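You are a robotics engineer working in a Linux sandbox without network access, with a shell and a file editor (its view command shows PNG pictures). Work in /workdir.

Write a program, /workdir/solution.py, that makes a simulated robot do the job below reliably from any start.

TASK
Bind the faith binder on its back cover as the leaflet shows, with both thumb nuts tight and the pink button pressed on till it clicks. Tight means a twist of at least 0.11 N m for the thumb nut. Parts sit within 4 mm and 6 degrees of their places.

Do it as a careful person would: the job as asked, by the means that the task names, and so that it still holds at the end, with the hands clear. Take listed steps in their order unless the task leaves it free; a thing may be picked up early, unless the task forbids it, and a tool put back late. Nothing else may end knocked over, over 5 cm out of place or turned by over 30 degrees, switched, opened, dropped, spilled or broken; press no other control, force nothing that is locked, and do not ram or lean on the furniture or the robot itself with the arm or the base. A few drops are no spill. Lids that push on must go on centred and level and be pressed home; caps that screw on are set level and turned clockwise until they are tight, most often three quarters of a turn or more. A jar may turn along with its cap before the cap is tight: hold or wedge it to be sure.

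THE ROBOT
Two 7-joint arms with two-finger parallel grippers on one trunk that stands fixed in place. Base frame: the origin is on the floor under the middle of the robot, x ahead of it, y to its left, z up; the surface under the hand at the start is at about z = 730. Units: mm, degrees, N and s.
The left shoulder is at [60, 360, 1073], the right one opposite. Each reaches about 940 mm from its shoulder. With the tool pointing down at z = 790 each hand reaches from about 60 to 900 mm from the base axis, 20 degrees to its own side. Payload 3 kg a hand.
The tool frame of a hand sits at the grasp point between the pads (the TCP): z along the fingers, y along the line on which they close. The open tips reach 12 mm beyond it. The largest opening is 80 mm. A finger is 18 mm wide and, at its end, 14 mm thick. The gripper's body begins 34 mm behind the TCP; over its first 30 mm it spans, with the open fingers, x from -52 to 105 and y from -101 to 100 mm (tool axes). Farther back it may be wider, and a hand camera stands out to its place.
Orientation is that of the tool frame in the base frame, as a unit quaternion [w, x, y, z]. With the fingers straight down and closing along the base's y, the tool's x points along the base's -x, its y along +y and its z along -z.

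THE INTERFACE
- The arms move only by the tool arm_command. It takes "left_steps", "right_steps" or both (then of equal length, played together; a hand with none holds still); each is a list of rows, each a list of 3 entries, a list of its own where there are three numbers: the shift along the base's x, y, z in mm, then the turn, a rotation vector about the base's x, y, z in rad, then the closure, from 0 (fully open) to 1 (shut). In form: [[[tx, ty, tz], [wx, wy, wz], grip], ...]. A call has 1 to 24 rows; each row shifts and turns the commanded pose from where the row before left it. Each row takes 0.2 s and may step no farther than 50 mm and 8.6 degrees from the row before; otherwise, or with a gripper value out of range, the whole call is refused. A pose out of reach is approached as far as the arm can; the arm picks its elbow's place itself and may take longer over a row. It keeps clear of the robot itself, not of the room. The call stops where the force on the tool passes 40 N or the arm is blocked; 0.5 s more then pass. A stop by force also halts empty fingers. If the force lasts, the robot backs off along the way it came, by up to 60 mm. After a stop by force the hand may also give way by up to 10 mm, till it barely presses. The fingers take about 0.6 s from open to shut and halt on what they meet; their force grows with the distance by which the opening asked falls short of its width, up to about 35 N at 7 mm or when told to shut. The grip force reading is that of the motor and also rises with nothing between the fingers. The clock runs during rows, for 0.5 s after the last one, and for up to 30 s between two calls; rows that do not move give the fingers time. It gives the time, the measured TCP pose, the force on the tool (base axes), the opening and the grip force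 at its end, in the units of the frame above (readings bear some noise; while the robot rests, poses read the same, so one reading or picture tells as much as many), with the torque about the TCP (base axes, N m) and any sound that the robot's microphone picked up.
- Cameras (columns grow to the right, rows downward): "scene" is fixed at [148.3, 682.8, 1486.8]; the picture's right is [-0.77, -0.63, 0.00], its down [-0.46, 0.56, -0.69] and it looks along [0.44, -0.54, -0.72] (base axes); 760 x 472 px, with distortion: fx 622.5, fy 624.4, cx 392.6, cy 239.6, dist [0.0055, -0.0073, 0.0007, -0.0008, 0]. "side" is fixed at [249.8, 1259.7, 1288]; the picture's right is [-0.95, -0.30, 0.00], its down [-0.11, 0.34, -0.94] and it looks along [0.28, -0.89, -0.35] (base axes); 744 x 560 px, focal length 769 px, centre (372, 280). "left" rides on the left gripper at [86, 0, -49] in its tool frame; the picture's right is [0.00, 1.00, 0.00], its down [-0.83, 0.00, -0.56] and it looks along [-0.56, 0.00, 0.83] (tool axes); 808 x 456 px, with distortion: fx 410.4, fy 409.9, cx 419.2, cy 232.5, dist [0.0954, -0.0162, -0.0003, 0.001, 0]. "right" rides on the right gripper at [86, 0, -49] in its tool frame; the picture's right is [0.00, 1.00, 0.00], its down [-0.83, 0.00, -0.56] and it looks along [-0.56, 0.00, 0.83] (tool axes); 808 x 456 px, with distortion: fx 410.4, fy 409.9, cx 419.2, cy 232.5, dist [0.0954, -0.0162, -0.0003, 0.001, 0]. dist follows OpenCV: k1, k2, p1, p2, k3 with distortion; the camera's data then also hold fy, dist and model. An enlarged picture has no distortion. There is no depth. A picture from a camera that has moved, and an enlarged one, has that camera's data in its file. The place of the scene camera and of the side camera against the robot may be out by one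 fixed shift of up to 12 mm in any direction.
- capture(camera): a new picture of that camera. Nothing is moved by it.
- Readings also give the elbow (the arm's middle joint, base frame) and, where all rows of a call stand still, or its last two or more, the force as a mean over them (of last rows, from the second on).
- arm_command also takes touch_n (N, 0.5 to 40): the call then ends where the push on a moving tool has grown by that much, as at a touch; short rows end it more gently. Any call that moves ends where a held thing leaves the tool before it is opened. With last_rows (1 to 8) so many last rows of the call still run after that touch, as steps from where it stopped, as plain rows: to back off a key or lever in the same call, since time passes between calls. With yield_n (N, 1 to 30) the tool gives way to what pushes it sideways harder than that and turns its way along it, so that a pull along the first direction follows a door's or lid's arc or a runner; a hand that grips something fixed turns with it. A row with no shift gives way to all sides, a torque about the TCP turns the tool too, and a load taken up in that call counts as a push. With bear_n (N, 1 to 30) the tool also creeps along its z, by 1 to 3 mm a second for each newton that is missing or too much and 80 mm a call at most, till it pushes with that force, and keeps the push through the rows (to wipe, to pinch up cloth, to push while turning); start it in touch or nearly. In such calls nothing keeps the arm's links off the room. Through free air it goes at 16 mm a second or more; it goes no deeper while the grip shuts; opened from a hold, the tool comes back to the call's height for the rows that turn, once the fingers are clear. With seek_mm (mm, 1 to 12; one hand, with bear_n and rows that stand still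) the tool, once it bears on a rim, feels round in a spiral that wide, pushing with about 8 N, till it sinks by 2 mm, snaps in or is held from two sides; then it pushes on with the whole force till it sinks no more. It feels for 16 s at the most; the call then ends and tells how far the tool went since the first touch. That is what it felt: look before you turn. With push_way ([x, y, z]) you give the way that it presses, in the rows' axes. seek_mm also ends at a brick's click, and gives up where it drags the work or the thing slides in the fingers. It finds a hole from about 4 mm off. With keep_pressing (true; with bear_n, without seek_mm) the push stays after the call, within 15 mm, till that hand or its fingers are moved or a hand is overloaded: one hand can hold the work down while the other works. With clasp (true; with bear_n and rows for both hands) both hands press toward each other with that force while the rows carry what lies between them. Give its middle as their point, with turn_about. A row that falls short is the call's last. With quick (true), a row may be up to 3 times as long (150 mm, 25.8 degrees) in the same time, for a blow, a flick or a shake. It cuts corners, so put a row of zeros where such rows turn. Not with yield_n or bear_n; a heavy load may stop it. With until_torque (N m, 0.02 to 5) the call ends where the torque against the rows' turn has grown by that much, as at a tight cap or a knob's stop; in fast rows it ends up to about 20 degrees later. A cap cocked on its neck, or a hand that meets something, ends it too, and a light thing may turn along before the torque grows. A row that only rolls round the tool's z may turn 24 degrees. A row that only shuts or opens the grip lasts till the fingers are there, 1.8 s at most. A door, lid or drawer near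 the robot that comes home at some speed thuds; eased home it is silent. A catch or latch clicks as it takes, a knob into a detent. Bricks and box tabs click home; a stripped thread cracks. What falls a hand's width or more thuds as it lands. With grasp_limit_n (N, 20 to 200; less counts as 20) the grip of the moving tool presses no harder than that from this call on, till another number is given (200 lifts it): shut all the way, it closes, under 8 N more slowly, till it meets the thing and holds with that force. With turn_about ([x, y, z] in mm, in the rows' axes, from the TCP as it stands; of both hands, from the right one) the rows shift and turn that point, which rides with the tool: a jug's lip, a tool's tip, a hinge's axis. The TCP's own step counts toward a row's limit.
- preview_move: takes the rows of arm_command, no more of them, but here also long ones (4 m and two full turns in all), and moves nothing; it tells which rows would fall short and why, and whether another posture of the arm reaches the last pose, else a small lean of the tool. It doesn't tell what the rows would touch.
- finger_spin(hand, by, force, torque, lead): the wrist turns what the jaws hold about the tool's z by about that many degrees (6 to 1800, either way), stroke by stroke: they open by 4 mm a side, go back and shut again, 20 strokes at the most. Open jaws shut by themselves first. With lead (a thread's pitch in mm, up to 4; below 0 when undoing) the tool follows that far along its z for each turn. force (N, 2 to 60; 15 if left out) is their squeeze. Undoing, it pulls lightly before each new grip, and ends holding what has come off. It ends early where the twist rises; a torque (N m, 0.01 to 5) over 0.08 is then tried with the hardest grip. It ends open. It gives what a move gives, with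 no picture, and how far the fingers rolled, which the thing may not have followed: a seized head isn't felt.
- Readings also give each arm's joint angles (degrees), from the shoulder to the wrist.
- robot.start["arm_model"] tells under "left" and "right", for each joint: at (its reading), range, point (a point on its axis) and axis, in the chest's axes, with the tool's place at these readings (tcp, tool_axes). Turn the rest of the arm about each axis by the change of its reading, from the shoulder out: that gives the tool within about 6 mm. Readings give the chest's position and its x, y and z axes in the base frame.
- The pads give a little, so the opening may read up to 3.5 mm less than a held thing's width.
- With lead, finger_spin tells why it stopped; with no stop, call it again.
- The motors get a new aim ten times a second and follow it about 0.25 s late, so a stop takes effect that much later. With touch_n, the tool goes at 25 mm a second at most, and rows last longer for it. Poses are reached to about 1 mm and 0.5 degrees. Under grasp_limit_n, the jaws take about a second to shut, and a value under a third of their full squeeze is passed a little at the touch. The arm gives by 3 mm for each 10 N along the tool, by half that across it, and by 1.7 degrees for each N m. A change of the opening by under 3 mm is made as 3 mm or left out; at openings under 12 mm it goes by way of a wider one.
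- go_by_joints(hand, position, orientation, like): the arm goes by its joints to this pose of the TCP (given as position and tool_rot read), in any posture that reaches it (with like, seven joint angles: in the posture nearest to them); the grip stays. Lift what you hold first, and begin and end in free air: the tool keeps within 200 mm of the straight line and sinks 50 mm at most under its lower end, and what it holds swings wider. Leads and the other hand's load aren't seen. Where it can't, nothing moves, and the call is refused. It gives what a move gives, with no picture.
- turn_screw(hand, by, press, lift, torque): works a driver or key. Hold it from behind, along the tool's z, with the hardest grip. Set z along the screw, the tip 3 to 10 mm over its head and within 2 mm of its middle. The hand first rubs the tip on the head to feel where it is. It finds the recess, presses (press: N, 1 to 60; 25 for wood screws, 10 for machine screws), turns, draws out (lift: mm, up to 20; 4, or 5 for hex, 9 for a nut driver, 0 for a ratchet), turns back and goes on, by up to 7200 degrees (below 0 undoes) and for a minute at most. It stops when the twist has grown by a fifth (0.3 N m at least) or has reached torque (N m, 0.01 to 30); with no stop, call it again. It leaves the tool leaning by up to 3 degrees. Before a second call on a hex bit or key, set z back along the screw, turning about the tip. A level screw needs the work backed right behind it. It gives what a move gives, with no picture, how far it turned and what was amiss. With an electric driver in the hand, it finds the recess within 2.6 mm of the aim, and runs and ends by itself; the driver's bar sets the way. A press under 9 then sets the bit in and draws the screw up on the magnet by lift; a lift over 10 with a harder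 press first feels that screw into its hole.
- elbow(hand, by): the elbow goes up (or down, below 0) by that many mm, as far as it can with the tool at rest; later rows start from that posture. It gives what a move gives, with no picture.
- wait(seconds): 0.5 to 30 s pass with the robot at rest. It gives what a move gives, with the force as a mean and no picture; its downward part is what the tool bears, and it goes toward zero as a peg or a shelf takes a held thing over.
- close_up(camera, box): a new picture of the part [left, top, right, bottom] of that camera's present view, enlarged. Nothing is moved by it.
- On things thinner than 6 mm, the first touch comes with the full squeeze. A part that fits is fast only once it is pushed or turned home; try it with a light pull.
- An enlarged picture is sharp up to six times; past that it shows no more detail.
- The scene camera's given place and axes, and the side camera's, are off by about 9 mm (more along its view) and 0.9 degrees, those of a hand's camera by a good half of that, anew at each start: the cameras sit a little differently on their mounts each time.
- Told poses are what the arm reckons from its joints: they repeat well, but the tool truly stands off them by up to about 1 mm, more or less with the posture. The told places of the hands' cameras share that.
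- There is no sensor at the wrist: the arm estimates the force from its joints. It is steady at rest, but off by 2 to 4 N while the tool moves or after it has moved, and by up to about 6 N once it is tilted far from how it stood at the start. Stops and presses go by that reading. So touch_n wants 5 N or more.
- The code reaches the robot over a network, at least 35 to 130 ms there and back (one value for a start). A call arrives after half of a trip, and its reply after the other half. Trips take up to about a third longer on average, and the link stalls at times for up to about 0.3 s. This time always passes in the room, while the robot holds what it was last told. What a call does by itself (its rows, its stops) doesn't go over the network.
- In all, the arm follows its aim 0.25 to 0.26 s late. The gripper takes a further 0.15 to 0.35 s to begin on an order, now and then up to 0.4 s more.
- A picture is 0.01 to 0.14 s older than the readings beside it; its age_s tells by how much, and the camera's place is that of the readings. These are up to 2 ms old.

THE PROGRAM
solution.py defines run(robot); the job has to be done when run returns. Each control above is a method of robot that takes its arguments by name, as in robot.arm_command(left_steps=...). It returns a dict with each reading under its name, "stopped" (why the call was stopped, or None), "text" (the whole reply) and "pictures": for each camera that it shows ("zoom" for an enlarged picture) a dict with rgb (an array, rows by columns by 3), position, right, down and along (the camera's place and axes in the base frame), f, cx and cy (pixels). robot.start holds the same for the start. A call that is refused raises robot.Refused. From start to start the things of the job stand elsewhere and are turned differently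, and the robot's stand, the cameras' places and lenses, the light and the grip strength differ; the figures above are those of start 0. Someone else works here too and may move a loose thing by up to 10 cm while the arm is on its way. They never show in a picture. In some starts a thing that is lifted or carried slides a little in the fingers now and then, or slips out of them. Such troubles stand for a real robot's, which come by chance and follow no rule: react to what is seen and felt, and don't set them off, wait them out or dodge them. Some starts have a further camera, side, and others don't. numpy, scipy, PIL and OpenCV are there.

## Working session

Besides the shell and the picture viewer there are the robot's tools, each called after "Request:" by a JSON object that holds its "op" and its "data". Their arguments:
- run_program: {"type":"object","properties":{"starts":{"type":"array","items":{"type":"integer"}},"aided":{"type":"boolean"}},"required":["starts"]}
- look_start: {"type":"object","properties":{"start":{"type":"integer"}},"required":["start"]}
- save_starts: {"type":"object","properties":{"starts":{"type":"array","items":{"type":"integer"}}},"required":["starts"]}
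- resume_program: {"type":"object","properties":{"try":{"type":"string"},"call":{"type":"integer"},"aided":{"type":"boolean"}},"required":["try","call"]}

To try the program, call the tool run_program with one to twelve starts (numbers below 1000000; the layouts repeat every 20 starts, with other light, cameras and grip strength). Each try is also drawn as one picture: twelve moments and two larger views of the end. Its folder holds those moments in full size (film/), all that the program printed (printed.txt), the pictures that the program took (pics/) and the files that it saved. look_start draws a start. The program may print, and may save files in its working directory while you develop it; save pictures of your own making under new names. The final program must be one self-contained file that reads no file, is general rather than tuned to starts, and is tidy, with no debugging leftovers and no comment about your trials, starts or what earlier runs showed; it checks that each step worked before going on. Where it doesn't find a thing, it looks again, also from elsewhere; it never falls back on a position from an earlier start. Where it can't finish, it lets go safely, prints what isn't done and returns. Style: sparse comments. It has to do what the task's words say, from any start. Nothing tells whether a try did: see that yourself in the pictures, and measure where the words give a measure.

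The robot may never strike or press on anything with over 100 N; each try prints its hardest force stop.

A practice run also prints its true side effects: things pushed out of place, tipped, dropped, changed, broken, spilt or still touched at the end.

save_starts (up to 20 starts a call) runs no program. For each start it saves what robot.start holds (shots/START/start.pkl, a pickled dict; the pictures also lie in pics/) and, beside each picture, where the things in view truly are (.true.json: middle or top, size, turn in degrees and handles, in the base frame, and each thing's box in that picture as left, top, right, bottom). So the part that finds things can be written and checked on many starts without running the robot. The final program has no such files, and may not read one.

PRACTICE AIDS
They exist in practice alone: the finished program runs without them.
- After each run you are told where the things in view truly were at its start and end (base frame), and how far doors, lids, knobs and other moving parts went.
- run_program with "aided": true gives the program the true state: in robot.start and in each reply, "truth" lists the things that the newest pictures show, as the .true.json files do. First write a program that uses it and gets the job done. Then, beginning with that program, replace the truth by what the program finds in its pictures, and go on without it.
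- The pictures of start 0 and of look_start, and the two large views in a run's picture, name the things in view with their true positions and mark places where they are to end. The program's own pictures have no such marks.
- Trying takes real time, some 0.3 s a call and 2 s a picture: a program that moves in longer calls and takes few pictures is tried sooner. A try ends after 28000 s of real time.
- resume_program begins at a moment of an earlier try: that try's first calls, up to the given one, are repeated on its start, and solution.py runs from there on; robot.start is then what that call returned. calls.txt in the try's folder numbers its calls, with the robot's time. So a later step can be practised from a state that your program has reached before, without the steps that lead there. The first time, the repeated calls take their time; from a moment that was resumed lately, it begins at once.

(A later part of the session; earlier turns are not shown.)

```bash
cd /workdir; cat dev/src/g_bench.py
```

```text
def hues(rgb):
    red, green, blue = np.moveaxis(np.log(rgb + 12), -1, 0)
    return np.stack([red - green, blue - green, (red + green + blue) / 3], -1)


def likeness(hue, colour):
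    *mean, spread, shade = COLOURS[colour]
    off = (hue - np.float32(mean)) / np.float32([spread, spread, shade])
    return np.exp(-np.sum(off ** 2, -1) ** 1.5)


def within(points, xs, ys, margin=0.0):
    return ((points[..., 0] > xs[0] - margin) & (points[..., 0] < xs[1] + margin)
            & (points[..., 1] > ys[0] - margin) & (points[..., 1] < ys[1] + margin))


def span(half):
    return (-half[0], half[0]), (-half[1], half[1])


def disc(radius):
    cells = np.arange(-int(radius), int(radius) + 1)
    return (np.hypot(*np.meshgrid(cells, cells)) <= radius).astype(np.uint8)


def pattern(sheet):
    """Points on and around a sheet, with the colours that they should or should not have."""
    out = []
    for colour, weight, xs, ys in sheet.patches:
        points = block((xs[0] + 1, xs[1] - 1), (ys[0] + 1, ys[1] - 1), (0, 0), 9)
        out.append((colour, weight, points))
    colour, weight, xs, ys = sheet.patches[0]
    if sheet.knob:
        out[0] = colour, weight, out[0][2][~within(out[0][2], *sheet.knob, 2)]
    around = block((xs[0] - 4, xs[1] + 4), (ys[0] - 4, ys[1] + 4), (0, 0), 9)
    return out + [(colour, -1, around[~within(around, xs, ys, 3)])]


def coloured(sheet, pose, view):
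    """How well a view shows a sheet's main colour where it should be."""
    colour, _, points = pattern(sheet)[0]
    pixels = view.project(pose(points))
    seen = view.inside(pixels) & ~behind_fingers(view, pose(points))
    hue = hues(view.sample(pixels[None], cv2.blur(view.rgb, (9, 9))))[0]
    hue[:, 2] = (hue[:, 2] + COLOURS[colour][2]) / 2
    return likeness(hue, colour)[seen].sum() / max(seen.sum(), 5)


@dataclass
class Relief:
    """Heights as they are, widened by about 2 mm and by 9 mm, and the distance to the nearest obstacle."""
    height: np.ndarray
    near: np.ndarray
    wide: np.ndarray
    room: np.ndarray


class Bench:
    """What the hand cameras have seen of the table: a picture from above, the things in it and their heights."""

    def __init__(self):
        self.plan = Plan((190, -720), (1100, 760), 1.5)
        self.points = self.plan.points()
        self.mat = self.binder = self.hue = self.grade = self.relief = None
        self.loose, self.stack, self.top = [], [BACK], MAT + BACK.thickness

    def window(self, points, margin):
        cells = self.plan.cell(points).reshape(-1, 2)
        pad = margin / self.plan.step
        low = np.clip(cells.min(0) - pad, 0, np.array(self.plan.shape) - 2).astype(int)
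        high = np.clip(cells.max(0) + pad + 1, low + 2, self.plan.shape).astype(int)
        return np.s_[low[0]:high[0], low[1]:high[1]]

    def at(self, raster, points):
        cells = np.clip(np.rint(self.plan.cell(points)).astype(int), 0, np.array(self.plan.shape) - 1)
        return raster[cells[..., 0], cells[..., 1]]

    def cover(self, points, margin=0.0):
        """The cells under some points' convex hull."""
        part = self.window(points, margin + 3)
        corners = cv2.convexHull(np.rint(8 * (self.plan.cell(points) - [part[0].start, part[1].start])[:, ::-1]).astype(np.int32))
        mask = cv2.fillConvexPoly(np.zeros(self.points[part].shape[:2], np.uint8), corners, 1, shift=3)
        rows, columns = np.nonzero(cv2.dilate(mask, disc(margin / self.plan.step)))
        return rows + part[0].start, columns + part[1].start

    def boxes(self):
        """The binder as it stands, as boxes in its own frame."""
        high = self.top - self.binder.p[2]
        boxes = [(*span(vec(*COVER) + 7), (-4, max(high, 5)))]
        boxes += [((x - 11, x + 11), (y - 11, y + 11), (0, POST_TOP - self.binder.p[2])) for x, y, _ in BACK.holes]
        return boxes + ([(*self.stack[-1].knob, (0, high + KNOB))] if self.stack[-1].knob else [])

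    def hides(self, eye, point):
        local = self.binder.inverse()
        return any(behind(local(eye), local(point), *box) for box in self.boxes())

    def beside(self, points):
        """How far some points lie outside the binder's outline."""
        return np.linalg.norm((np.abs(self.binder.inverse()(points)[..., :2]) - COVER).clip(0), axis=-1)

    def compose(self, views):
        """Lays pictures side by side, each where it looks down best."""
        self.hue = np.zeros(self.plan.shape + (3,), np.float32) + np.float32(COLOURS["table"][:3])
        self.grade = np.zeros(self.plan.shape, np.float32)
        surface = self.points.copy()
        if self.binder:
            surface[self.cover(self.binder(BACK.hull())) + (2,)] = self.top + 5
        for view in views:
            rays = view.ray(block((0, view.size[0]), (0, view.size[1]), (0, 0), 200)[:, :2])
            drop = view.camera.p[2] - MAT
            part = self.window(view.camera.p + rays * drop / np.maximum(-rays[:, 2:], 0.3), 5)
            points = surface[part]
            image, valid = self.plan.draw(view, points)
            if len(self.stack) > 1:
                local = self.binder.inverse()
                valid &= ~np.any([behind(local(view.camera.p), local(points), *box) for box in self.boxes()[:3]], 0)
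            distance = np.linalg.norm(points - view.camera.p, axis=-1)
            grade = valid * (drop / distance) ** 2 * np.minimum(1.5, (450 / distance) ** 0.5)
            better = grade > self.grade[part]
            self.hue[part][better], self.grade[part][better] = hues(image)[better], grade[better]

    def find_mat(self):
        mask = (cv2.blur(likeness(self.hue, "mat"), (7, 7)) > 0.55).astype(np.uint8)
        labels, count = ndimage.label(cv2.morphologyEx(mask, cv2.MORPH_OPEN, disc(3)))
        areas = np.bincount(labels.ravel())[1:]
        if not count or areas.max() * self.plan.step ** 2 < 40000:
            raise Trouble("the mat was not found")
        cells = np.argwhere(np.isin(labels, 1 + np.flatnonzero(areas > areas.max() / 5)))
        middle, (a, b), angle = cv2.minAreaRect(cells.astype(np.float32))
        yaw = 90 + wrap(2 * (angle + (90 if b > a else 0) - 90)) / 2
        return Pose(self.plan.point(middle), spin(yaw))

    def furnish(self, mat):
        """Notes what stands fixed around the mat: the leaflet behind it, the walls, the table's edge."""
        self.mat = mat
        local = mat.inverse()(self.points)
        along, ahead = local[..., 0], -local[..., 1]
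        self.ground = np.where(within(local, *span(CUTTING_MAT.half)), MAT, TABLE).astype(np.float32)
        self.leaflet = (np.abs(along) < 225) & (ahead > CUTTING_MAT.half[1] + 6)
        self.fixed = np.where(self.leaflet, np.clip(MAT + 1.75 * (ahead - 173), MAT, 1000), self.ground).astype(np.float32)
        self.fixed[(along < -590) | (ahead > 360)] = 2000
        self.brink = (ahead < -370) | (np.abs(along) > 520)

    def trim_mat(self, view, point):
        """Corrects the mat's place from a close look, if a point lies near its edge."""
        if abs(np.max(np.abs(self.mat.inverse()(point)[:2]) - CUTTING_MAT.half)) < 30:
            mat, score = fit(CUTTING_MAT, self.mat, [view], (4, 2, 1), (3, 3, 0.01, 0.01, 0.01, 0.01))
            if score > 0.3 and norm(mat.p - self.mat.p) < 5:
                self.furnish(mat)

    def find_sheet(self, sheet):
        """The level pose at which a sheet's colours match best, and how well."""
        marks = pattern(sheet)
        rasters = {colour: likeness(cv2.blur(self.hue, (3, 3)), colour) for colour, _, _ in marks}
        main = rasters[marks[0][0]]
        main[self.leaflet] = 0
        if self.binder and self.stack[-1].patches[0][0] == marks[0][0]:
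            main[self.cover(self.binder(BACK.hull()))] *= 0.5
        total = sum(weight for _, weight, _ in marks if weight > 0)
        centre = marks[0][2].mean(0)

        def best(spots, yaws):
            scores = [sum(weight * self.at(rasters[colour], spots[:, None] + (points - centre) @ spin(yaw).T).mean(1)
                          for colour, weight, points in marks) / total for yaw in yaws]
            yaw, spot = np.unravel_index(np.argmax(scores), np.shape(scores))
            return spots[spot], yaws[yaw], np.max(scores)

        spots = self.points[::4, ::4][cv2.blur(main, (13, 13))[::4, ::4] > 0.35]
        if not len(spots):
            return None, 0.0
        spot, yaw, _ = best(spots, np.arange(0, 360, 7.5))
        spot, yaw, score = best(spot + block((-6, 6), (-6, 6), (0, 0), 1.5), yaw + np.arange(-7.5, 8, 1.5))
        return Pose(spot - spin(yaw) @ centre + UP * sheet.thickness, spin(yaw)), score

    def find_drums(self):
        """Places that have the colour and size of a small part: (how well, model, place)."""
        step = self.plan.step
        barred = self.leaflet | (self.grade == 0)
        local = self.binder.inverse()(self.points)
        if len(self.stack) == 1:
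            barred |= within(local, *span(COVER), 11) & (np.abs(local[..., 0]) > 32) & (np.abs(local[..., 1]) > 50)
        for hole in BACK.holes:
            barred |= np.linalg.norm(local - hole, axis=-1) < 13
        printed = within(local, *span(COVER), 8)
        for sheet in [*self.loose, Thing(self.stack[-1], self.binder)]:
            printed[self.cover(sheet.pose(sheet.model.hull()), 1)] = True
            if sheet.model.knob:
                barred[self.cover(sheet.pose(block(*sheet.model.knob, (0, 0), 99)), 7)] = True
        found = []
        for drum in (SPACER, NUT, BUTTON):
            like = likeness(self.hue, drum.colour)
            if drum is NUT:
                like = np.maximum(like, (self.hue[..., 1] < -0.08) & (self.hue[..., 2] > 5.4) & ~printed)
            inner, gap, outer = (disc(r / step) for r in (drum.radius - 0.5, drum.radius + 6, drum.radius + 11))
            outer = outer - np.pad(gap, (len(outer) - len(gap)) // 2)
            inside, outside = (cv2.filter2D(like.astype(np.float32), -1, k / k.sum()) for k in (inner, outer))
            score = (inside - 1.6 * outside) * ~barred * np.where(printed, 0.4, 1)
            peaks = (score == cv2.dilate(score, disc(drum.radius / step))) & (score > 0.15)
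            found += [(value, drum, place) for value, place in zip(score[peaks], self.points[peaks])]
        kept = []
        for item in sorted(found, key=lambda item: -item[0] * item[1].radius):
            if all(norm(item[2] - other[2]) > 0.75 * (item[1].radius + other[1].radius) for other in kept):
                kept.append(item)
        return kept

    def take_stock(self):
        """Lists the loose parts; fainter likenesses are kept as doubtful, anything else coloured as clutter."""
        self.loose, self.doubtful = [], []
        for sheet in (*PAGES, FRONT):
            pose, score = (None, 0) if sheet in self.stack else self.find_sheet(sheet)
            if score > 0.35:
                self.loose.append(Thing(sheet, pose))
        self.clutter = np.hypot(self.hue[..., 0] + 0.03, self.hue[..., 1] - 0.02) > 0.14
        self.clutter[self.cover(self.binder(BACK.hull()), 22)] = False
        found = sorted(self.find_drums(), key=lambda item: -item[0])
        self.update(cluttered=False)
        for score, drum, place in found:
            place = np.r_[place[:2], self.at(self.relief.height, place) + drum.height / 2]
            (self.loose if score > 0.52 else self.doubtful).append(Thing(drum, Pose(place, np.eye(3))))
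        for thing in self.loose:
            self.clutter[self.cover(thing.pose(thing.model.hull()), 14)] = False
        self.clutter = ndimage.binary_opening(self.clutter & ~self.leaflet, disc(2))
        self.update()

    def update(self, spare=None, cluttered=True):
        """Works out the heights, with one thing left out."""
        height = self.fixed.copy()
        solids = [self.binder(block(*box, 999)) for box in self.boxes()]
        for thing in self.loose:
            if thing is spare:
                continue
            solids.append(thing.pose(thing.model.hull()))
            if isinstance(thing.model, Sheet):
                solids[-1] = solids[-1] + UP * thing.model.thickness
                solids.append(thing.pose(block(*thing.model.knob, (KNOB, KNOB), 99)))
        for points in solids:
            cells = self.cover(points)
            height[cells] = np.maximum(height[cells], points[:, 2].max())
        if cluttered:
            height[self.clutter] = np.maximum(height[self.clutter], MAT + 25)
        bare = (height == self.ground) & (self.grade > 0) & ~self.brink
        self.relief = Relief(height, cv2.dilate(height, disc(1.5)), cv2.dilate(height, disc(6)),
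                             cv2.distanceTransform(bare.astype(np.uint8), cv2.DIST_L2, 3) * self.plan.step)

    def clearance(self, pose, opening, load=None):
        """How high a hand, with what it holds, is above whatever lies under it."""
        shapes = [(fingers(opening), self.relief.near), (HAND, self.relief.wide)]
        if load:
            shapes.append((load.pose(load.model.hull()), self.relief.wide))
        return min(np.min(pose(points)[:, 2] - self.at(height, pose(points))) for points, height in shapes)
```

Request:
{"op": "run_program", "data": {"starts": [40,52,46]}}

```text
start 40: the program ran to its end; ended at 1003 s after 490 calls; force stops 0; side effects: none; picture: runs/023_start40/film.png
truly, at the start (base frame, mm): green album page middle [857.0, -287.0, 744.0], turned 109.0 degrees; wooden spacer middle [611.0, -102.0, 743.0], turned 16.0 degrees; wooden spacer middle [566.0, 143.0, 743.0], turned 40.0 degrees; yellow album page middle [777.0, 200.0, 744.0], turned -90.0 degrees; wooden spacer middle [506.0, 117.0, 735.0], turned 165.0 degrees; wooden spacer middle [458.0, 27.0, 735.0], turned -7.0 degrees; rainbow album page middle [815.0, 373.0, 744.0], turned 81.0 degrees; wooden spacer middle [530.0, 33.0, 737.0], turned -94.0 degrees; wooden spacer middle [415.0, -245.0, 735.0], turned -88.0 degrees; striped album page middle [777.0, -136.0, 744.0], turned -90.0 degrees; wooden spacer middle [484.0, -16.0, 735.0], turned 179.0 degrees; wooden spacer middle [572.0, -256.0, 743.0], turned 89.0 degrees; front cover middle [516.0, 351.0, 743.0], turned -112.0 degrees; thumb nut middle [652.0, 219.0, 744.0], turned 113.0 degrees; thumb nut middle [565.0, 101.0, 744.0], turned 94.0 degrees; pink cover button middle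 [621.0, -211.0, 743.0], turned 75.0 degrees
truly, at the end (base frame, mm): green album page middle [686.0, 33.0, 748.0], turned -89.0 degrees; wooden spacer middle [725.0, 79.0, 750.0], turned 56.0 degrees; wooden spacer middle [645.0, 79.0, 750.0], turned 62.0 degrees; yellow album page middle [686.0, 34.0, 761.0], turned -90.0 degrees; wooden spacer middle [726.0, 79.0, 763.0], turned 179.0 degrees; wooden spacer middle [726.0, 79.0, 776.0], turned 37.0 degrees; rainbow album page middle [687.0, 34.0, 774.0], turned -90.0 degrees; wooden spacer middle [646.0, 79.0, 776.0], turned -17.0 degrees; wooden spacer middle [646.0, 79.0, 789.0], turned -110.0 degrees; striped album page middle [687.0, 34.0, 787.0], turned -90.0 degrees; wooden spacer middle [646.0, 79.0, 763.0], turned -136.0 degrees; wooden spacer middle [726.0, 79.0, 789.0], turned 62.0 degrees; front cover middle [687.0, 32.0, 801.0], turned -90.0 degrees; thumb nut middle [726.0, 79.0, 805.0], turned 113.0 degrees; thumb nut middle [646.0, 79.0, 805.0], turned 93.0 degrees; pink cover button middle [647.0, 20.0, 803.0], turned 61.0 degrees
all done

start 52: the program ran to its end; ended at 1008 s after 491 calls; force stops 0; side effects: none; picture: runs/023_start52/film.png
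truly, at the start (base frame, mm): green album page middle [804.0, -356.0, 744.0], turned -152.0 degrees; wooden spacer middle [526.0, -161.0, 743.0], turned -2.0 degrees; wooden spacer middle [468.0, 7.0, 735.0], turned 175.0 degrees; yellow album page middle [727.0, 150.0, 744.0], turned -90.0 degrees; wooden spacer middle [581.0, -429.0, 735.0], turned 139.0 degrees; wooden spacer middle [502.0, 68.0, 743.0], turned -7.0 degrees; rainbow album page middle [820.0, 328.0, 744.0], turned -104.0 degrees; wooden spacer middle [381.0, -102.0, 735.0], turned -155.0 degrees; wooden spacer middle [489.0, -384.0, 739.0], turned -62.0 degrees; striped album page middle [727.0, -186.0, 744.0], turned -90.0 degrees; wooden spacer middle [380.0, -305.0, 735.0], turned 172.0 degrees; wooden spacer middle [505.0, -346.0, 743.0], turned -57.0 degrees; front cover middle [473.0, 267.0, 743.0], turned 105.0 degrees; thumb nut middle [516.0, 5.0, 744.0], turned -150.0 degrees; thumb nut middle [609.0, 391.0, 740.0], turned -2.0 degrees; pink cover button middle [551.0, -239.0, 743.0], turned -32.0 degrees
truly, at the end (base frame, mm): green album page middle [635.0, -16.0, 748.0], turned -90.0 degrees; wooden spacer middle [675.0, 29.0, 763.0], turned 59.0 degrees; wooden spacer middle [595.0, 29.0, 750.0], turned 145.0 degrees; yellow album page middle [634.0, -17.0, 761.0], turned -90.0 degrees; wooden spacer middle [595.0, 29.0, 789.0], turned -121.0 degrees; wooden spacer middle [674.0, 28.0, 750.0], turned -18.0 degrees; rainbow album page middle [636.0, -16.0, 774.0], turned -90.0 degrees; wooden spacer middle [596.0, 29.0, 763.0], turned -98.0 degrees; wooden spacer middle [675.0, 29.0, 789.0], turned -119.0 degrees; striped album page middle [636.0, -16.0, 787.0], turned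 -90.0 degrees; wooden spacer middle [596.0, 29.0, 776.0], turned 157.0 degrees; wooden spacer middle [675.0, 30.0, 776.0], turned -58.0 degrees; front cover middle [635.0, -18.0, 801.0], turned -90.0 degrees; thumb nut middle [675.0, 29.0, 805.0], turned -167.0 degrees; thumb nut middle [595.0, 29.0, 805.0], turned -100.0 degrees; pink cover button middle [595.0, -30.0, 803.0], turned -31.0 degrees
all done

start 46: the program ran to its end; ended at 1841 s after 1022 calls; force stops 1, the hardest at 45 N; side effects: none; picture: runs/023_start46/film.png
truly, at the start (base frame, mm): green album page middle [827.0, -236.0, 744.0], turned -90.0 degrees; wooden spacer middle [514.0, 22.0, 735.0], turned 98.0 degrees; wooden spacer middle [690.0, -5.0, 743.0], turned -143.0 degrees; yellow album page middle [827.0, 250.0, 744.0], turned -90.0 degrees; wooden spacer middle [576.0, -33.0, 737.0], turned 41.0 degrees; wooden spacer middle [584.0, -324.0, 735.0], turned 84.0 degrees; rainbow album page middle [916.0, 418.0, 744.0], turned -114.0 degrees; wooden spacer middle [628.0, -22.0, 743.0], turned -58.0 degrees; wooden spacer middle [468.0, -179.0, 735.0], turned 12.0 degrees; striped album page middle [794.0, -83.0, 744.0], turned 0.0 degrees; wooden spacer middle [440.0, -75.0, 735.0], turned 57.0 degrees; wooden spacer middle [537.0, 80.0, 735.0], turned 9.0 degrees; front cover middle [662.0, 408.0, 745.0], turned -6.0 degrees; thumb nut middle [619.0, 228.0, 744.0], turned -166.0 degrees; thumb nut middle [683.0, 256.0, 744.0], turned 75.0 degrees; pink cover button middle [610.0, -92.0, 743.0], turned -53.0 degrees
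truly, at the end (base frame, mm): green album page middle [736.0, 87.0, 751.0], turned -90.0 degrees; wooden spacer middle [694.0, 133.0, 766.0], turned 118.0 degrees; wooden spacer middle [776.0, 135.0, 754.0], turned -58.0 degrees; yellow album page middle [737.0, 88.0, 763.0], turned -89.0 degrees; wooden spacer middle [775.0, 133.0, 779.0], turned 2.0 degrees; wooden spacer middle [694.0, 133.0, 792.0], turned 81.0 degrees; rainbow album page middle [737.0, 87.0, 776.0], turned -88.0 degrees; wooden spacer middle [694.0, 135.0, 754.0], turned -33.0 degrees; wooden spacer middle [774.0, 132.0, 792.0], turned 2.0 degrees; striped album page middle [736.0, 87.0, 789.0], turned -89.0 degrees; wooden spacer middle [695.0, 132.0, 779.0], turned 84.0 degrees; wooden spacer middle [774.0, 133.0, 766.0], turned 53.0 degrees; front cover middle [733.0, 85.0, 803.0], turned -91.0 degrees; thumb nut middle [695.0, 132.0, 809.0], turned -136.0 degrees; thumb nut middle [775.0, 133.0, 809.0], turned 25.0 degrees; pink cover button middle [556.0, 74.0, 735.0], turned -81.0 degrees
setback: the left arm did not get there (None)
setback: the left arm did not get there (None)
setback: the left arm did not get there (None)
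setback: the left arm did not get there (None)
setback: the left arm did not get there (None)
the left arm did not get there (None)
setback: the left arm did not get there (None)
setback: the left arm did not get there (None)
setback: the left arm did not get there (stopped in row 2 (left hand): the force on the tool passed its limit at 45 N (the readings are from after the stop); the commanded pose is now the measured one)
NOT DONE the button
```

```bash
cd /workdir; cat runs/023_start46/notes.txt | cut -c1-220 | head -230
```

```text
[31|p13] right Sheet [[774.2, 127.6, 810.0], [694.2, 127.4, 810.0]]
[38|p17] left Drum [[775.5, 127.8, 810.1], [695.5, 127.7, 810.1]]
[38|p17] left Sheet [[775.3, 127.5, 809.3], [695.3, 127.5, 809.3]]
[38|p17] DONE finding the binder
[38|p17] === state 0 after call 38
[38|p17] DONE making room
[38|p17] === state 1 after call 38
[41|p18] inspect green page [ 835.3 -228.3  737.6] 4 0.35
[55|p23] inspect green page [ 827.3 -236.7  740.3] 0 0.94
[58|p24] hover right green page [-0.9  0.2  0.6] 0.9 [90. 12.  0.]
[62|p24] caught 32.0 3.5
[65|p25] in hand [13.99 -1.76 18.42] [ 0.8  -2.56 -0.32] [0.2 0.  0.2] 3.2 32.0
[70|p26] in hand [13.98 -1.74 18.41] [-0.01  0.02 -0.  ] [0. 0. 0.] 3.28 32.0
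[70|p26] thread 0.0 sunk 7.7 [ 1.4 -0.3 -0.6]
[71|p26] down 0.0 [ 1.2 -0.2  2.5] [736.5  63.2 760. ]
[74|p27] colour 0.8
[74|p27] seated green page [ 0.9 -1.3 -0. ] 0.1 0.94
[74|p27] DONE the green page
[74|p27] === state 2 after call 74
[77|p28] inspect spacer [690.7  -5.4 743.1] 0 0.96
[80|p29] hover left spacer [-0.1 -0.1 -0.2] 0.99 [90. -0.  0.]
[84|p30] at grip [-0.26 -0.06  0.02] 0.99 [-1.03 -1.16  9.48] 0.0
[85|p30] caught 13.2 0.3
[89|p31] in hand [-0.79 -0.09  9.29] [ 0.24  1.07 -0.19] [-0.1  0.4 -0. ] 0.99 13.2
[94|p32] in hand [-0.68 -0.11  9.24] [ 0.11 -0.02 -0.05] [ 0.  0. -0.] 0.98 13.2
[94|p32] thread 0.0 sunk 7.1 [-0.7  0.4  1.8]
[95|p32] down 0.0 [ 1.  -1.1  0.3] [774.2 127.9 780.5]
[98|p33] seated spacer [-0.5 -0.3 -0.4] 0.1 0.9
[98|p33] DONE spacer 1 on the green page
[98|p33] === state 3 after call 98
[100|p34] inspect spacer [628.8 -22.  742.7] 0 0.95
[103|p35] hover left spacer [ 0.1 -0.2  0.1] 0.99 [150.  -0.   0.]
[107|p36] at grip [-0.18 -0.08 -0.1 ] 0.98 [ 0.25 -0.16  9.64] 0.0
[108|p36] caught 15.2 -1.7
[111|p37] in hand [ 0.13 -0.09  9.67] [-0.12  0.07  0.03] [-0.   0.2 -0. ] 0.97 15.2
[116|p38] in hand [ 0.13 -0.1   9.67] [ 0.   -0.01  0.  ] [ 0.1  0.1 -0. ] 0.97 15.2
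[116|p38] thread 0.0 sunk 6.6 [1.1 0.8 2.1]
[117|p38] down 0.0 [ 0.1 -1.1  0.7] [696.2 128.3 781.2]
[120|p39] seated spacer [ 0.6  0.1 -0.6] 0.1 0.85
[120|p39] DONE spacer 2 on the green page
[120|p39] === state 4 after call 120
[122|p40] inspect yellow page [827.5 249.5 739.8] 0 0.92
[125|p41] hover left yellow page [-0.2 -0.1  0.5] 0.87 [90. -0.  0.]
[129|p41] caught 37.6 0.9
[132|p42] in hand [14.66 -0.12 13.54] [-0.12  0.45 -0.28] [ 0.  0. -0.] 3.82 37.6
[137|p43] in hand [14.66 -0.12 13.54] [0.01 0.01 0.  ] [0. 0. 0.] 3.88 37.6
[137|p43] thread 0.0 sunk 7.8 [-0.8 -1.   1.6]
[138|p43] down 0.0 [ 0.6 -0.3  3.8] [735.6  67.1 770.9]
[141|p44] colour 0.74
[141|p44] seated yellow page [ 0.7  0.4 -0.7] 0.1 0.85
[141|p44] DONE the yellow page
[141|p44] === state 5 after call 141
[143|p45] inspect spacer [576.9 -33.6 736.2] 90 0.91
[143|p45] ferry right [-19. -22.  -0.] [574. 120. 750.] [180.  -0.   0.]
[148|p46] hover right spacer [-1.3  0.9  0.8] 0.9 [-19. -22.  -0.]
[152|p47] at grip [ 0.25 -0.12  0.19] 0.74 [ 6.87 -0.63  8.24] 0.0
[153|p47] caught 17.2 -0.8
[163|p48] inspect spacer [558.1 119.6 736.1] 90 0.91
[163|p48] ferry left [128. -12.   0.] [575.  36. 752.] [180.  45.   0.]
[166|p49] hover left spacer [0.2 0.1 0.4] 0.91 [128. -12.   0.]
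[170|p50] at grip [-0.37 -0.04  0.22] 0.88 [ 1.41 -1.34  9.23] 0.0
[171|p50] caught 14.8 -1.3
[178|p51] inspect spacer [586.2  45.2 737.2] 89 0.93
[178|p51] ferry left [  7. -12.   0.] [517. 120. 746.] [180.  45.   0.]
[182|p52] hover left spacer [-1.   0.1 -0.9] 0.81 [  7. -12.   0.]
[186|p53] at grip [-0.07  0.23  0.32] 0.76 [ 4.56 -1.71 11.6 ] 0.0
[187|p53] caught 14.8 -1.3
[196|p54] inspect spacer [537.8  79.4 734.3] 0 0.96
[199|p55] hover left spacer [ 0.3 -0.   0.1] 0.98 [150.  -0.   0.]
[203|p56] at grip [-0.32 -0.16  0.28] 0.96 [ 0.62 -0.05  9.57] 0.0
[204|p56] caught 14.8 -1.3
[207|p57] in hand [ 0.63 -0.17  9.59] [ 0.01 -0.12  0.02] [-0.   0.2  0. ] 0.99 14.8
[212|p58] in hand [ 0.66 -0.16  9.57] [ 0.03  0.   -0.02] [-0.1  0.   0. ] 0.98 14.8
[212|p58] thread 0.0 sunk 6.7 [-1.9 -1.3  0.9]
[213|p58] down 0.0 [-1.3 -1.4  1.9] [775.7 128.4 781.3]
[216|p59] seated spacer [-0.6  0.3 -0.1] 0.1 0.87
[216|p59] DONE spacer 1 on the yellow page
[216|p59] === state 6 after call 216
[218|p60] inspect spacer [515.5  20.9 734.3] 0 0.96
[221|p61] hover left spacer [-0.1  0.1  0.4] 0.99 [150.  -0.   0.]
[225|p62] at grip [-0.29  0.18  0.03] 0.95 [ 0.76 -0.33  9.77] 0.0
[226|p62] caught 13.2 0.3
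[229|p63] in hand [-1.69 -0.12  9.79] [-2.45  0.21  0.02] [ 0.  -0.2  0. ] 0.98 13.2
[234|p64] in hand [-1.65 -0.11  9.78] [ 0.04  0.01 -0.01] [-0.1  0.  -0. ] 0.98 13.2
[234|p64] thread 0.0 sunk 7.5 [-0.7 -1.1  0.8]
[235|p64] down 0.0 [ 1.1 -0.8  1.2] [693.7 128.3 781.3]
[238|p65] seated spacer [-0.4  0.3 -0.1] 0.1 0.85
[238|p65] DONE spacer 2 on the yellow page
[238|p65] === state 7 after call 238
[240|p66] inspect rainbow page [916.9 417.8 740.2] 0 0.69
[240|p66] ferry left [-24.  36.  -0.] [826. 335. 758.] [-90.  36.   0.]
[244|p67] hover left rainbow page [-0.8  0.1 -0.3] 0.88 [-24.  36.  -0.]
[248|p67] caught 42.0 3.5
[256|p68] inspect rainbow page [841.7 330.6 739.8] 0 0.86
[260|p69] hover left rainbow page [-0.9  0.1  0.3] 0.9 [ 1. -0. -0.]
[264|p69] caught 20.8 2.7
[267|p70] in hand [15.13 -0.06 13.07] [-0.98 -1.09 -0.12] [ 0.2 -0.1  0.1] 3.45 20.8
[272|p71] in hand [15.13 -0.05 13.08] [-0.    0.01  0.  ] [ 0. -0. -0.] 3.87 20.8
[272|p71] thread 0.0 sunk 8.2 [ 0.4 -1.5  0.9]
[273|p71] down 0.0 [ 1.1 -1.2  3.5] [735.3  66.  783.5]
[276|p72] colour 0.77
[276|p72] seated rainbow page [ 0.8 -0.5 -0.6] 0.2 0.9
[276|p72] DONE the rainbow page
[276|p72] === state 8 after call 276
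[278|p73] inspect spacer [513.8 118.6 734.1] 0 0.96
[281|p74] hover left spacer [0.  0.1 0.5] 0.98 [150.  -0.   0.]
[285|p75] at grip [-0.03  0.12  0.29] 0.98 [-0.91  0.23  9.4 ] 0.0
[286|p75] caught 13.2 0.3
[289|p76] in hand [-0.85 -0.11  9.39] [ 0.06 -0.34 -0.01] [-0.1  0.2 -0. ] 0.98 13.2
[294|p77] in hand [-0.82 -0.11  9.38] [ 0.03  0.   -0.01] [-0. -0.  0.] 0.98 13.2
[294|p77] thread 0.0 sunk 7.5 [-1.7  1.  -0.1]
[295|p77] down 0.0 [-0.2 -0.3  1.7] [774.8 127.6 785.4]
[298|p78] seated spacer [ 0.2 -0.7 -0.9] 0.1 0.8
[298|p78] DONE spacer 1 on the rainbow page
[298|p78] === state 9 after call 298
[301|p79] inspect spacer [440.7 -76.2 734.7] 0 0.98
[301|p79] ferry right [-150.   -0.    0.] [568.  78. 745.] [-150.   -0.    0.]
[304|p80] hover right spacer [ 0.  -0.2  0.4] 0.99 [-150.   -0.    0.]
[308|p81] at grip [-0.02  0.02 -0.02] 0.98 [-0.66  0.79  8.42] 0.0
[309|p81] caught 15.2 -1.7
[318|p82] inspect spacer [570.2  77.2 734.3] 0 0.97
[321|p83] hover left spacer [ 0.1 -0.2  0.2] 0.99 [150.  -0.   0.]
[325|p84] at grip [-0.22  0.18  0.08] 0.94 [-0.15 -0.2   9.41] 0.0
[326|p84] caught 15.2 -1.7
[329|p85] in hand [-0.15 -0.09  9.54] [0.   0.11 0.13] [ 0.1  0.2 -0. ] 0.98 15.2
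[334|p86] in hand [-0.15 -0.1   9.53] [ 0.   -0.01 -0.01] [ 0.1 -0.  -0. ] 0.97 15.2
[334|p86] thread 0.0 sunk 7.5 [ 0.7 -2.   0.8]
[335|p86] down 0.0 [ 0.7 -0.3  1.7] [695.9 127.8 785. ]
[338|p87] seated spacer [ 0.7 -0.7 -0.7] 0.3 0.81
[338|p87] DONE spacer 2 on the rainbow page
[338|p87] === state 10 after call 338
[401|p114] inspect striped page [794.7 -83.7 740.7] 0 0.89
[401|p114] ferry right [-179.  -12.    0.] [737. -56. 757.] [-90. -12.  -0.]
[404|p115] hover right striped page [-0.3 -0.3  0.3] 0.89 [-179.  -12.    0.]
[408|p115] caught 36.8 3.2
[415|p116] inspect striped page [736.6 -70.7 740.6] 0 0.93
[418|p117] hover right striped page [ 0.2  1.  -0. ] 0.9 [-90.  12.   0.]
[422|p117] caught 36.8 3.2
[426|p118] in hand [12.12 -0.29 18.  ] [-0.36 -0.99 -0.66] [ 0.2 -0.2  0.1] 7.4 36.8
[431|p119] in hand [12.12 -0.28 18.01] [-0.  0.  0.] [-0. -0. -0.] 7.43 36.8
[431|p119] thread 0.0 sunk 7.4 [ 3.  -0.3 -0.9]
[432|p119] down 0.0 [ 1.4 -0.1  2.8] [735.   66.1 799. ]
[435|p120] colour 0.43
[435|p120] seated striped page [ 0.6 -0.2 -0. ] 0.4 0.95
[435|p120] DONE the striped page
[435|p120] === state 11 after call 435
[437|p121] inspect spacer [ 468.9 -179.4  734.7] 0 0.97
[437|p121] ferry right [-150.   -0.    0.] [568.  78. 752.] [-165.   -0.    0.]
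[440|p122] hover right spacer [0.1 0.1 0.4] 0.98 [-150.   -0.    0.]
[444|p123] at grip [-0.18 -0.03  0.03] 0.98 [-0.68  0.6   9.25] 0.0
[445|p123] caught 14.4 -0.9
[453|p124] inspect spacer [569.9  77.3 734. ] 0 0.97
[456|p125] hover left spacer [0.  0.6 0.5] 0.98 [180.  -0.   0.]
[460|p126] at grip [-0.01 -0.15  0.14] 0.93 [-0.18  0.57  8.55] 0.0
[461|p126] caught 13.2 0.3
[464|p127] in hand [-0.17 -0.11  8.58] [ 0.01 -0.68  0.03] [ 0.   0.3 -0. ] 0.98 13.2
[469|p128] in hand [-0.08 -0.12  8.53] [ 0.09 -0.01 -0.05] [ 0. -0.  0.] 0.98 13.2
[469|p128] thread 0.0 sunk 8.4 [-0.3 -1.1  3.4]
[470|p128] down 0.0 [ 0.2 -0.3  2.7] [775.6 127.2 796.8]
[473|p129] seated spacer [ 0.2 -0.9 -1. ] 0.2 0.83
[473|p129] DONE spacer 1 on the striped page
[473|p129] === state 12 after call 473
[476|p130] inspect spacer [ 584.3 -324.9  735.3] 0 0.96
[476|p130] ferry right [180.  -0.   0.] [568.  78. 745.] [180.  -0.   0.]
[479|p131] hover right spacer [ 0.   0.1 -0.1] 0.98 [180.  -0.   0.]
[483|p132] at grip [-0.3   0.02  0.37] 0.94 [-0.13  0.21  9.23] 0.0
[484|p132] caught 14.8 -1.3
[493|p133] inspect spacer [569.2  77.6 734.2] 0 0.97
[496|p134] hover left spacer [0.2 0.3 0.1] 0.98 [180.  -0.   0.]
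[500|p135] at grip [-0.21  0.23  0.36] 0.93 [0.31 0.94 7.96] 0.0
[501|p135] caught 14.8 -1.3
[504|p136] in hand [ 0.41 -0.1   8.06] [ 0.11 -1.04  0.09] [-0.1  0.1  0. ] 0.96 14.8
[509|p137] in hand [ 0.44 -0.09  8.05] [ 0.03  0.01 -0.01] [ 0.1  0.  -0. ] 0.97 14.8
[509|p137] thread 0.0 sunk 8.7 [-0.4 -1.1  2.5]
[510|p137] down 0.0 [-0.3 -1.9  2.7] [696.4 127.8 796.2]
[513|p138] seated spacer [ 0.5 -0.8 -0.6] 0.2 0.77
[513|p138] DONE spacer 2 on the striped page
[513|p138] === state 13 after call 513
[515|p139] inspect front cover [662.5 407.6 741. ] 0 0.87
[518|p140] hover left front cover [0.2 0.1 0.2] 0.92 [174.   0.   0.]
[522|p140] caught 37.2 2.3
[525|p141] in hand [ 12.29 -12.12  12.71] [-0.16 -1.13 -0.37] [ 0.1 -0.1 -0. ] 1.62 37.2
[530|p142] in hand [ 12.28 -12.11  12.63] [-0.    0.01 -0.08] [ 0.  -0.1  0. ] 1.73 37.2
[530|p142] thread 0.0 sunk 9.8 [-0.3 -0.9  1.3]
[531|p142] down 0.0 [-1.8 -2.3  5.6] [748.   66.9 809.7]
[534|p143] colour 0.84
[534|p143] seated front cover [ 1.2 -0.  -0.9] 0.2 0.79
[534|p143] DONE the front cover
[534|p143] === state 14 after call 534
[536|p144] inspect thumb nut [683.3 255.8 744. ] 1 0.77
[539|p145] hover left thumb nut [-0.4 -0.5  0.4] 0.8 [-135.   -0.    0.]
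[543|p146] at grip [-0.54 -0.17  0.06] 0.82 [0.37 0.9  5.57] 0.0
[544|p146] caught 20.0 -0.6
[547|p147] in hand [-0.57 -0.13  5.61] [-0.94 -1.03  0.05] [-0.6 -0.1  0. ] 0.87 20.0
[552|p147]    < arm_command {'stopped': 'stopped in row 12 (left hand): it sank and bears again, or is held fro', 'the left tool went since the first touch': '[-1.0, -0.3, 0.0]'}
[553|p148] in hand [-0.68 -0.13  5.73] [-0.11  0.    0.12] [-0.3  0.9 -0. ] 0.89 20.0
[553|p148] thread 8.2 sunk 5.1 [-1.5 -0.8  0.7]
[554|p148]    < finger_spin {'fingers rolled': '1130.0', 'strokes': '7'}
[557|p149] seated thumb nut [ 0.2 -0.2  3.2] 0.5 0.82
[561|p149]    < finger_spin {'stopped': 'the twist at the wrist rose to the torque asked for', 'fingers rolled': '1044.0', 'strokes': '8'}
[563|p150] seated thumb nut [-0.5 -0.4  0.6] 0.5 0.81
[563|p150] DONE thumb nut 1
[563|p150] === state 15 after call 563
[565|p151] inspect thumb nut [619.4 227.8 744. ] 1 0.78
[568|p152] hover left thumb nut [ 0.2 -0.  -0.2] 0.8 [150.  -0.   0.]
[572|p153] at grip [ 0.21  0.23 -0.05] 0.82 [0.54 0.88 8.57] 0.0
[573|p153] caught 20.8 -1.4
[576|p154] in hand [ 0.6  -0.17  8.6 ] [ 0.06 -1.04  0.02] [ 0.5  0.  -0. ] 0.84 20.8
[581|p155] in hand [ 0.49 -0.15  8.69] [-0.12  0.02  0.09] [ 0.2  0.6 -0. ] 0.86 20.8
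[581|p155] thread 3.8 sunk 5.4 [-1.3  0.2  2.1]
[582|p155]    < finger_spin {'fingers rolled': '1140.0', 'strokes': '7'}
[585|p156] seated thumb nut [-0.3  0.9  3.2] 0.6 0.83
[589|p156]    < finger_spin {'stopped': 'the twist at the wrist rose to the torque asked for', 'fingers rolled': '1004.0', 'strokes': '8'}
[591|p157] seated thumb nut [0.2 0.6 0.6] 0.9 0.82
[591|p157] DONE thumb nut 2
[591|p157] === state 16 after call 591
[593|p158] seated thumb nut [0.  0.1 0.6] 0.6 0.81
[597|p158]    < finger_spin {'stopped': 'the twist at the wrist rose to the torque asked for', 'fingers rolled': '2.0', 'strokes': '2'}
[599|p159] seated thumb nut [ 0.2 -0.2  0.8] 0.6 0.81
[599|p159] DONE checking the first thumb nut
[599|p159] === state 17 after call 599
[612|p164] inspect button [610.2 -92.9 744.1] 2 0.91
[612|p164] ferry right [-165.   -0.    0.] [568.  78. 744.] [-165.   -2.    0.]
[615|p165] hover right button [-0.  -0.1 -0.2] 0.84 [-165.   -0.    0.]
[619|p166] at grip [-0.17 -0.   -0.05] 0.77 [0.08 0.8  8.38] 0.0
[620|p166] caught 22.8 -1.3
[628|p167] inspect button [569.   78.1 734.7] 2 0.86
[631|p168] hover left button [-0.3  0.4  0.6] 0.82 [180.  -0.   0.]
[635|p169] at grip [-0.09  0.03 -0.1 ] 0.73 [0.39 0.51 8.09] 0.0
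[636|p169] caught 22.8 -1.2
```

View /workdir/runs/023_start46/film.png

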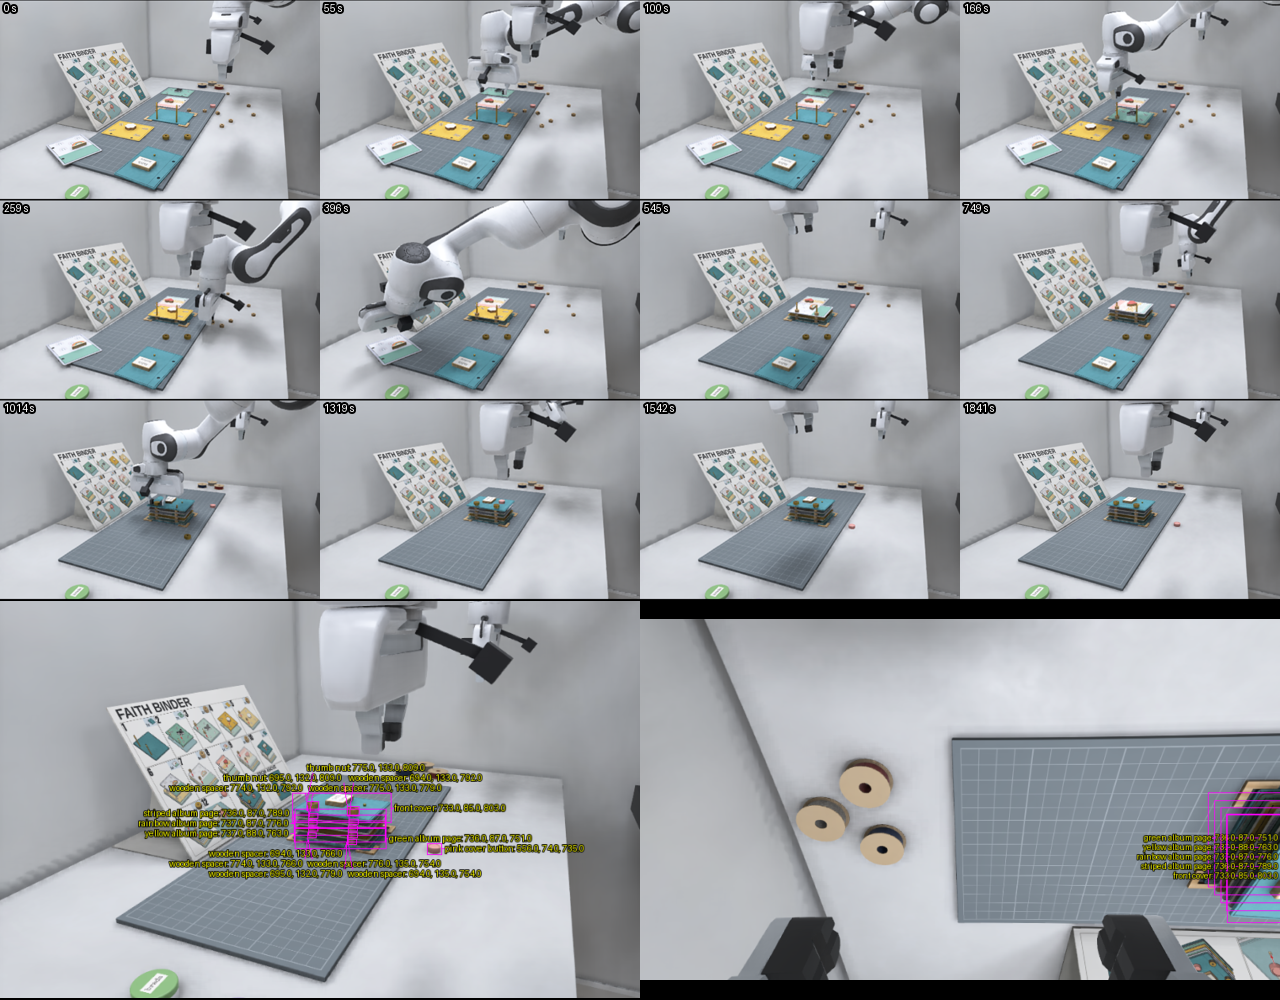

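```bash
cd /workdir; cat runs/023_start46/notes.txt | cut -c1-260 | sed -n '231,330p'; awk '$1>=636 && $1<=660' runs/023_start46/joints.txt
```

```text
[641|p171] stud [1.7 0.9 0.2] 0.89
[643|p172] in hand [ 0.71 -0.1   8.05] [ 0.32 -0.61 -0.04] [0.1 0.3 0. ] 0.74 22.8
[647|p172] button 0.0 [-1.9 -0.3  3.7]
[648|p172]    < arm_command {'heard': 'snap'}
[648|p172] pressed True [-8.3  2.5 27.9] [698.7  66.8 808.4]
[650|p172] SETBACK the left arm did not get there (None)
[682|p184] seated button [1.9 1.7 0.3] 1.5 0.81
[684|p185] seated button [1.8 1.8 0.3] 1.5 0.8
[688|p185] pressed False [-6.4 -1.6 30.1] [696.   64.6 818.3]
[689|p185] SETBACK the left arm did not get there (None)
[707|p190] seated button [1.7 1.4 0.2] 1.5 0.82
[709|p191] seated button [1.8 1.4 0.2] 1.5 0.82
[713|p191] pressed False [-7.1  1.5 30.6] [696.7  65.  818.1]
[714|p191] SETBACK the left arm did not get there (None)
[746|p203] seated button [2.8 1.  0.3] 1.6 0.81
[748|p204] seated button [2.7 0.9 0.2] 1.6 0.8
[752|p204] pressed False [-12.9   3.5  31.3] [695.5  65.2 818.3]
[753|p204] SETBACK the left arm did not get there (None)
[771|p209] seated button [ 3.8 -0.7  0.1] 1.6 0.82
[799|p221] inspect button [698.3  66.8 802.7] 1 0.94
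[802|p222] hover left button [ 0.1 -0.1  0.2] 0.8 [-150.   -0.    0.]
[806|p223] at grip [ 0.22 -0.04  0.12] 0.77 [-0.5   0.51  9.55] 0.0
[807|p223] caught 22.8 -1.2
[809|p223]    < arm_command {'heard': 'pop'}
[810|p223] SETBACK the left arm did not get there (None)
[829|p228] seated button [3.5 2.6 2.9] 1.2 0.08
[831|p229] inspect button [569.9  98.7 734.6] 1 0.88
[834|p230] hover left button [ 0.1 -0.1  0.3] 0.82 [180.  -0.   0.]
[838|p231] at grip [-0.1   0.28  0.26] 0.76 [2.89 0.4  8.64] 0.0
[839|p231] caught 23.2 -1.7
[844|p233] stud [0.9 3.8 2.4] 0.9
[846|p234] in hand [ 3.02 -0.12  8.63] [ 0.13 -0.52 -0.01] [-0.3 -0.2 -0. ] 0.79 23.2
[850|p234] button 0.0 [-3.4 -0.2  7.1]
[851|p234]    < arm_command {'heard': 'snap'}
[851|p234] pressed True [-6.8  3.  28. ] [700.2  70.1 812.6]
[855|p235] seated button [ 1.2 -1.   3.3] 0.7 0.83
[859|p235] pressed False [-7.8  2.  31.3] [697.5  69.2 821.6]
[860|p235] SETBACK the left arm did not get there (None)
[892|p247] seated button [1.9 3.1 3.5] 0.5 0.81
[931|p263] inspect button [696.5  70.7 806.5] 3 0.91
[934|p264] hover left button [-0.1  0.1  0.1] 0.78 [165.  -0.   0.]
[938|p265] at grip [ 0.35 -0.05 -0.18] 0.79 [0.32 1.   7.54] 0.0
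[939|p265] caught 22.8 -1.1
[941|p265]    < arm_command {'heard': 'pop'}
[944|p267] stud [-0.4  8.   1. ] 0.85
[946|p268] in hand [ 0.1  -0.22  7.54] [-0.22 -1.23 -0.  ] [-0.1  1.7 -0. ] 0.49 22.8
[950|p268] button 4.4 [-0.8  0.1  2.6]
[951|p268]    < arm_command {'heard': 'snap'}
[951|p268] pressed True [-6.3 -0.3 27.6] [696.8  74.  810.6]
[953|p268] SETBACK the left arm did not get there (None)
[971|p273] seated button [0.7 3.2 3.4] 0.1 0.09
[1000|p285] inspect button [695.1  78.1 804.9] 2 0.9
[1005|p286] hover left button [ 0.4  0.  -0.1] 0.84 [180.  -0.   0.]
[1009|p287] at grip [-0.24  0.34 -0.25] 0.78 [0.36 1.8  7.83] 0.0
[1010|p287] caught 22.8 -1.0
[1012|p287]    < arm_command {'heard': 'pop'}
[1013|p287]    < arm_command {'stopped': 'stopped in row 2 (left hand): the force on the tool passed its limit a'}
[1013|p287] SETBACK the left arm did not get there (stopped in row 2 (left hand): the force on the tool passed its limit at 45 N (the readings are from after the stop); the commanded pose is now the measured one)
[1013|p287] NOT DONE the button
636 arm_c l 569 78 744 | 180 0 0 | q 27 39 2 117 -3 24 31 | e 293 239 1268 | w 22.8
637 arm_c l 569 79 769 | 180 0 0 | q 27 35 2 118 -3 26 31 | e 282 245 1283 | w 22.8
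638 arm_c l 740 66 845 | 180 1 0 | q 22 51 2 75 -2 56 24 | e 334 247 1209 | w 22.8
640 arm_c l 695 67 846 | 180 1 0 | q 23 43 2 89 -1 49 25 | e 313 251 1249 | w 22.8
642 arm_c l 697 68 831 | 180 1 0 | q 23 44 2 88 -1 48 25 | e 317 249 1241 | w 22.8
644 arm_c l 697 68 826 | 180 1 0 | q 23 45 2 89 -2 47 25 | e 318 248 1239 | w 22.8
645 arm_c l 697 68 822 | 180 1 0 | q 23 45 2 89 -2 47 25 | e 319 248 1237 | w 22.8
646 arm_c l 697 68 819 | 180 1 0 | q 23 46 2 89 -2 47 25 | e 320 248 1236 | w 22.8
647 arm_c l 698 68 812 | 180 1 0 | q 23 46 2 88 -2 46 26 | e 322 247 1232 | w 22.8
648 arm_c l 699 67 808 | -180 0 0 | q 23 47 2 88 -2 45 26 | e 323 245 1229 | w 22.8
649 arm_c l 698 66 810 | -180 0 0 | q 23 47 2 88 -2 46 26 | e 322 246 1230 | w 32.8
650 arm_c l 695 70 825 | 180 1 0 | q 22 44 2 90 -2 46 25 | e 317 250 1241 | w 32.8
651 arm_c l 695 70 825 | 180 1 0 | q 22 44 2 90 -2 46 25 | e 317 250 1241 | w 40.8
652 arm_c l 694 70 879 | 180 1 0 | q 22 39 2 90 -1 51 25 | e 302 257 1267 | w 40.8
653 arm_c r 540 -301 1020 | 180 0 0 | q 31 -8 -23 135 -4 52 10 | e 103 -373 1397 | w 44.8
654 arm_c l 694 70 879 | 180 1 0 | q 22 39 2 90 -1 51 25 | e 302 257 1267 | w 79.6
655 arm_c r 540 -301 1020 | 180 0 0 | q 31 -8 -23 135 -4 52 10 | e 103 -373 1397 | w 44.8
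656 arm_c l 661 328 1084 | 180 10 0 | q 5 15 -3 95 1 80 2 | e 222 349 1356 | w 79.6
658 arm_c l 511 307 1059 | 180 32 0 | q 7 5 -1 112 3 95 5 | e 168 349 1381 | w 79.6
660 arm_c l 756 242 1040 | 145 12 0 | q 9 40 3 63 -6 89 -22 | e 322 313 1263 | w 79.6
```

```bash
cd /workdir; ls runs/023_start46; cat runs/023_start46/printed.txt | head -30; grep -n "" runs/023_start46/calls.txt | sed -n '636,660p' | cut -c1-200; tail -5 runs/023_start46/calls.txt | cut -c1-300
```

```text
calls.txt
film
film.png
joints.txt
log.pkl
notes.txt
pics
printed.txt
solution.py
state0.pkl
state1.pkl
state10.pkl
state11.pkl
state12.pkl
state13.pkl
state14.pkl
state15.pkl
state16.pkl
state17.pkl
state2.pkl
state3.pkl
state4.pkl
state5.pkl
state6.pkl
state7.pkl
state8.pkl
state9.pkl
setback: the left arm did not get there (None)
setback: the left arm did not get there (None)
setback: the left arm did not get there (None)
setback: the left arm did not get there (None)
setback: the left arm did not get there (None)
the left arm did not get there (None)
setback: the left arm did not get there (None)
setback: the left arm did not get there (None)
setback: the left arm did not get there (stopped in row 2 (left hand): the force on the tool passed its limit at 45 N (the readings are from after the stop); the commanded pose is now the measured one)
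NOT DONE the button
636:636 1269.6 s arm_command
637:637 1271.2 s arm_command
638:638 1274.5 s arm_command
639:639 1274.6 s close_up
640:640 1275.9 s arm_command
641:641 1276.1 s close_up
642:642 1277.2 s arm_command
643:643 1277.3 s close_up
644:644 1278.6 s arm_command
645:645 1279.8 s arm_command
646:646 1280.9 s arm_command
647:647 1282.3 s arm_command
648:648 1285.3 s arm_command
649:649 1287.2 s arm_command
650:650 1288.9 s arm_command
651:651 1289.9 s arm_command
652:652 1291.5 s arm_command
653:653 1292.8 s arm_command
654:654 1294.0 s arm_command
655:655 1295.1 s arm_command
656:656 1297.9 s arm_command
657:657 1298.0 s close_up
658:658 1299.9 s arm_command
659:659 1300.0 s close_up
660:660 1302.5 s arm_command
1018 1833.3 s arm_command
1019 1835.5 s arm_command
1020 1836.4 s arm_command
1021 1839.6 s arm_command
1022 1840.7 s arm_command
```

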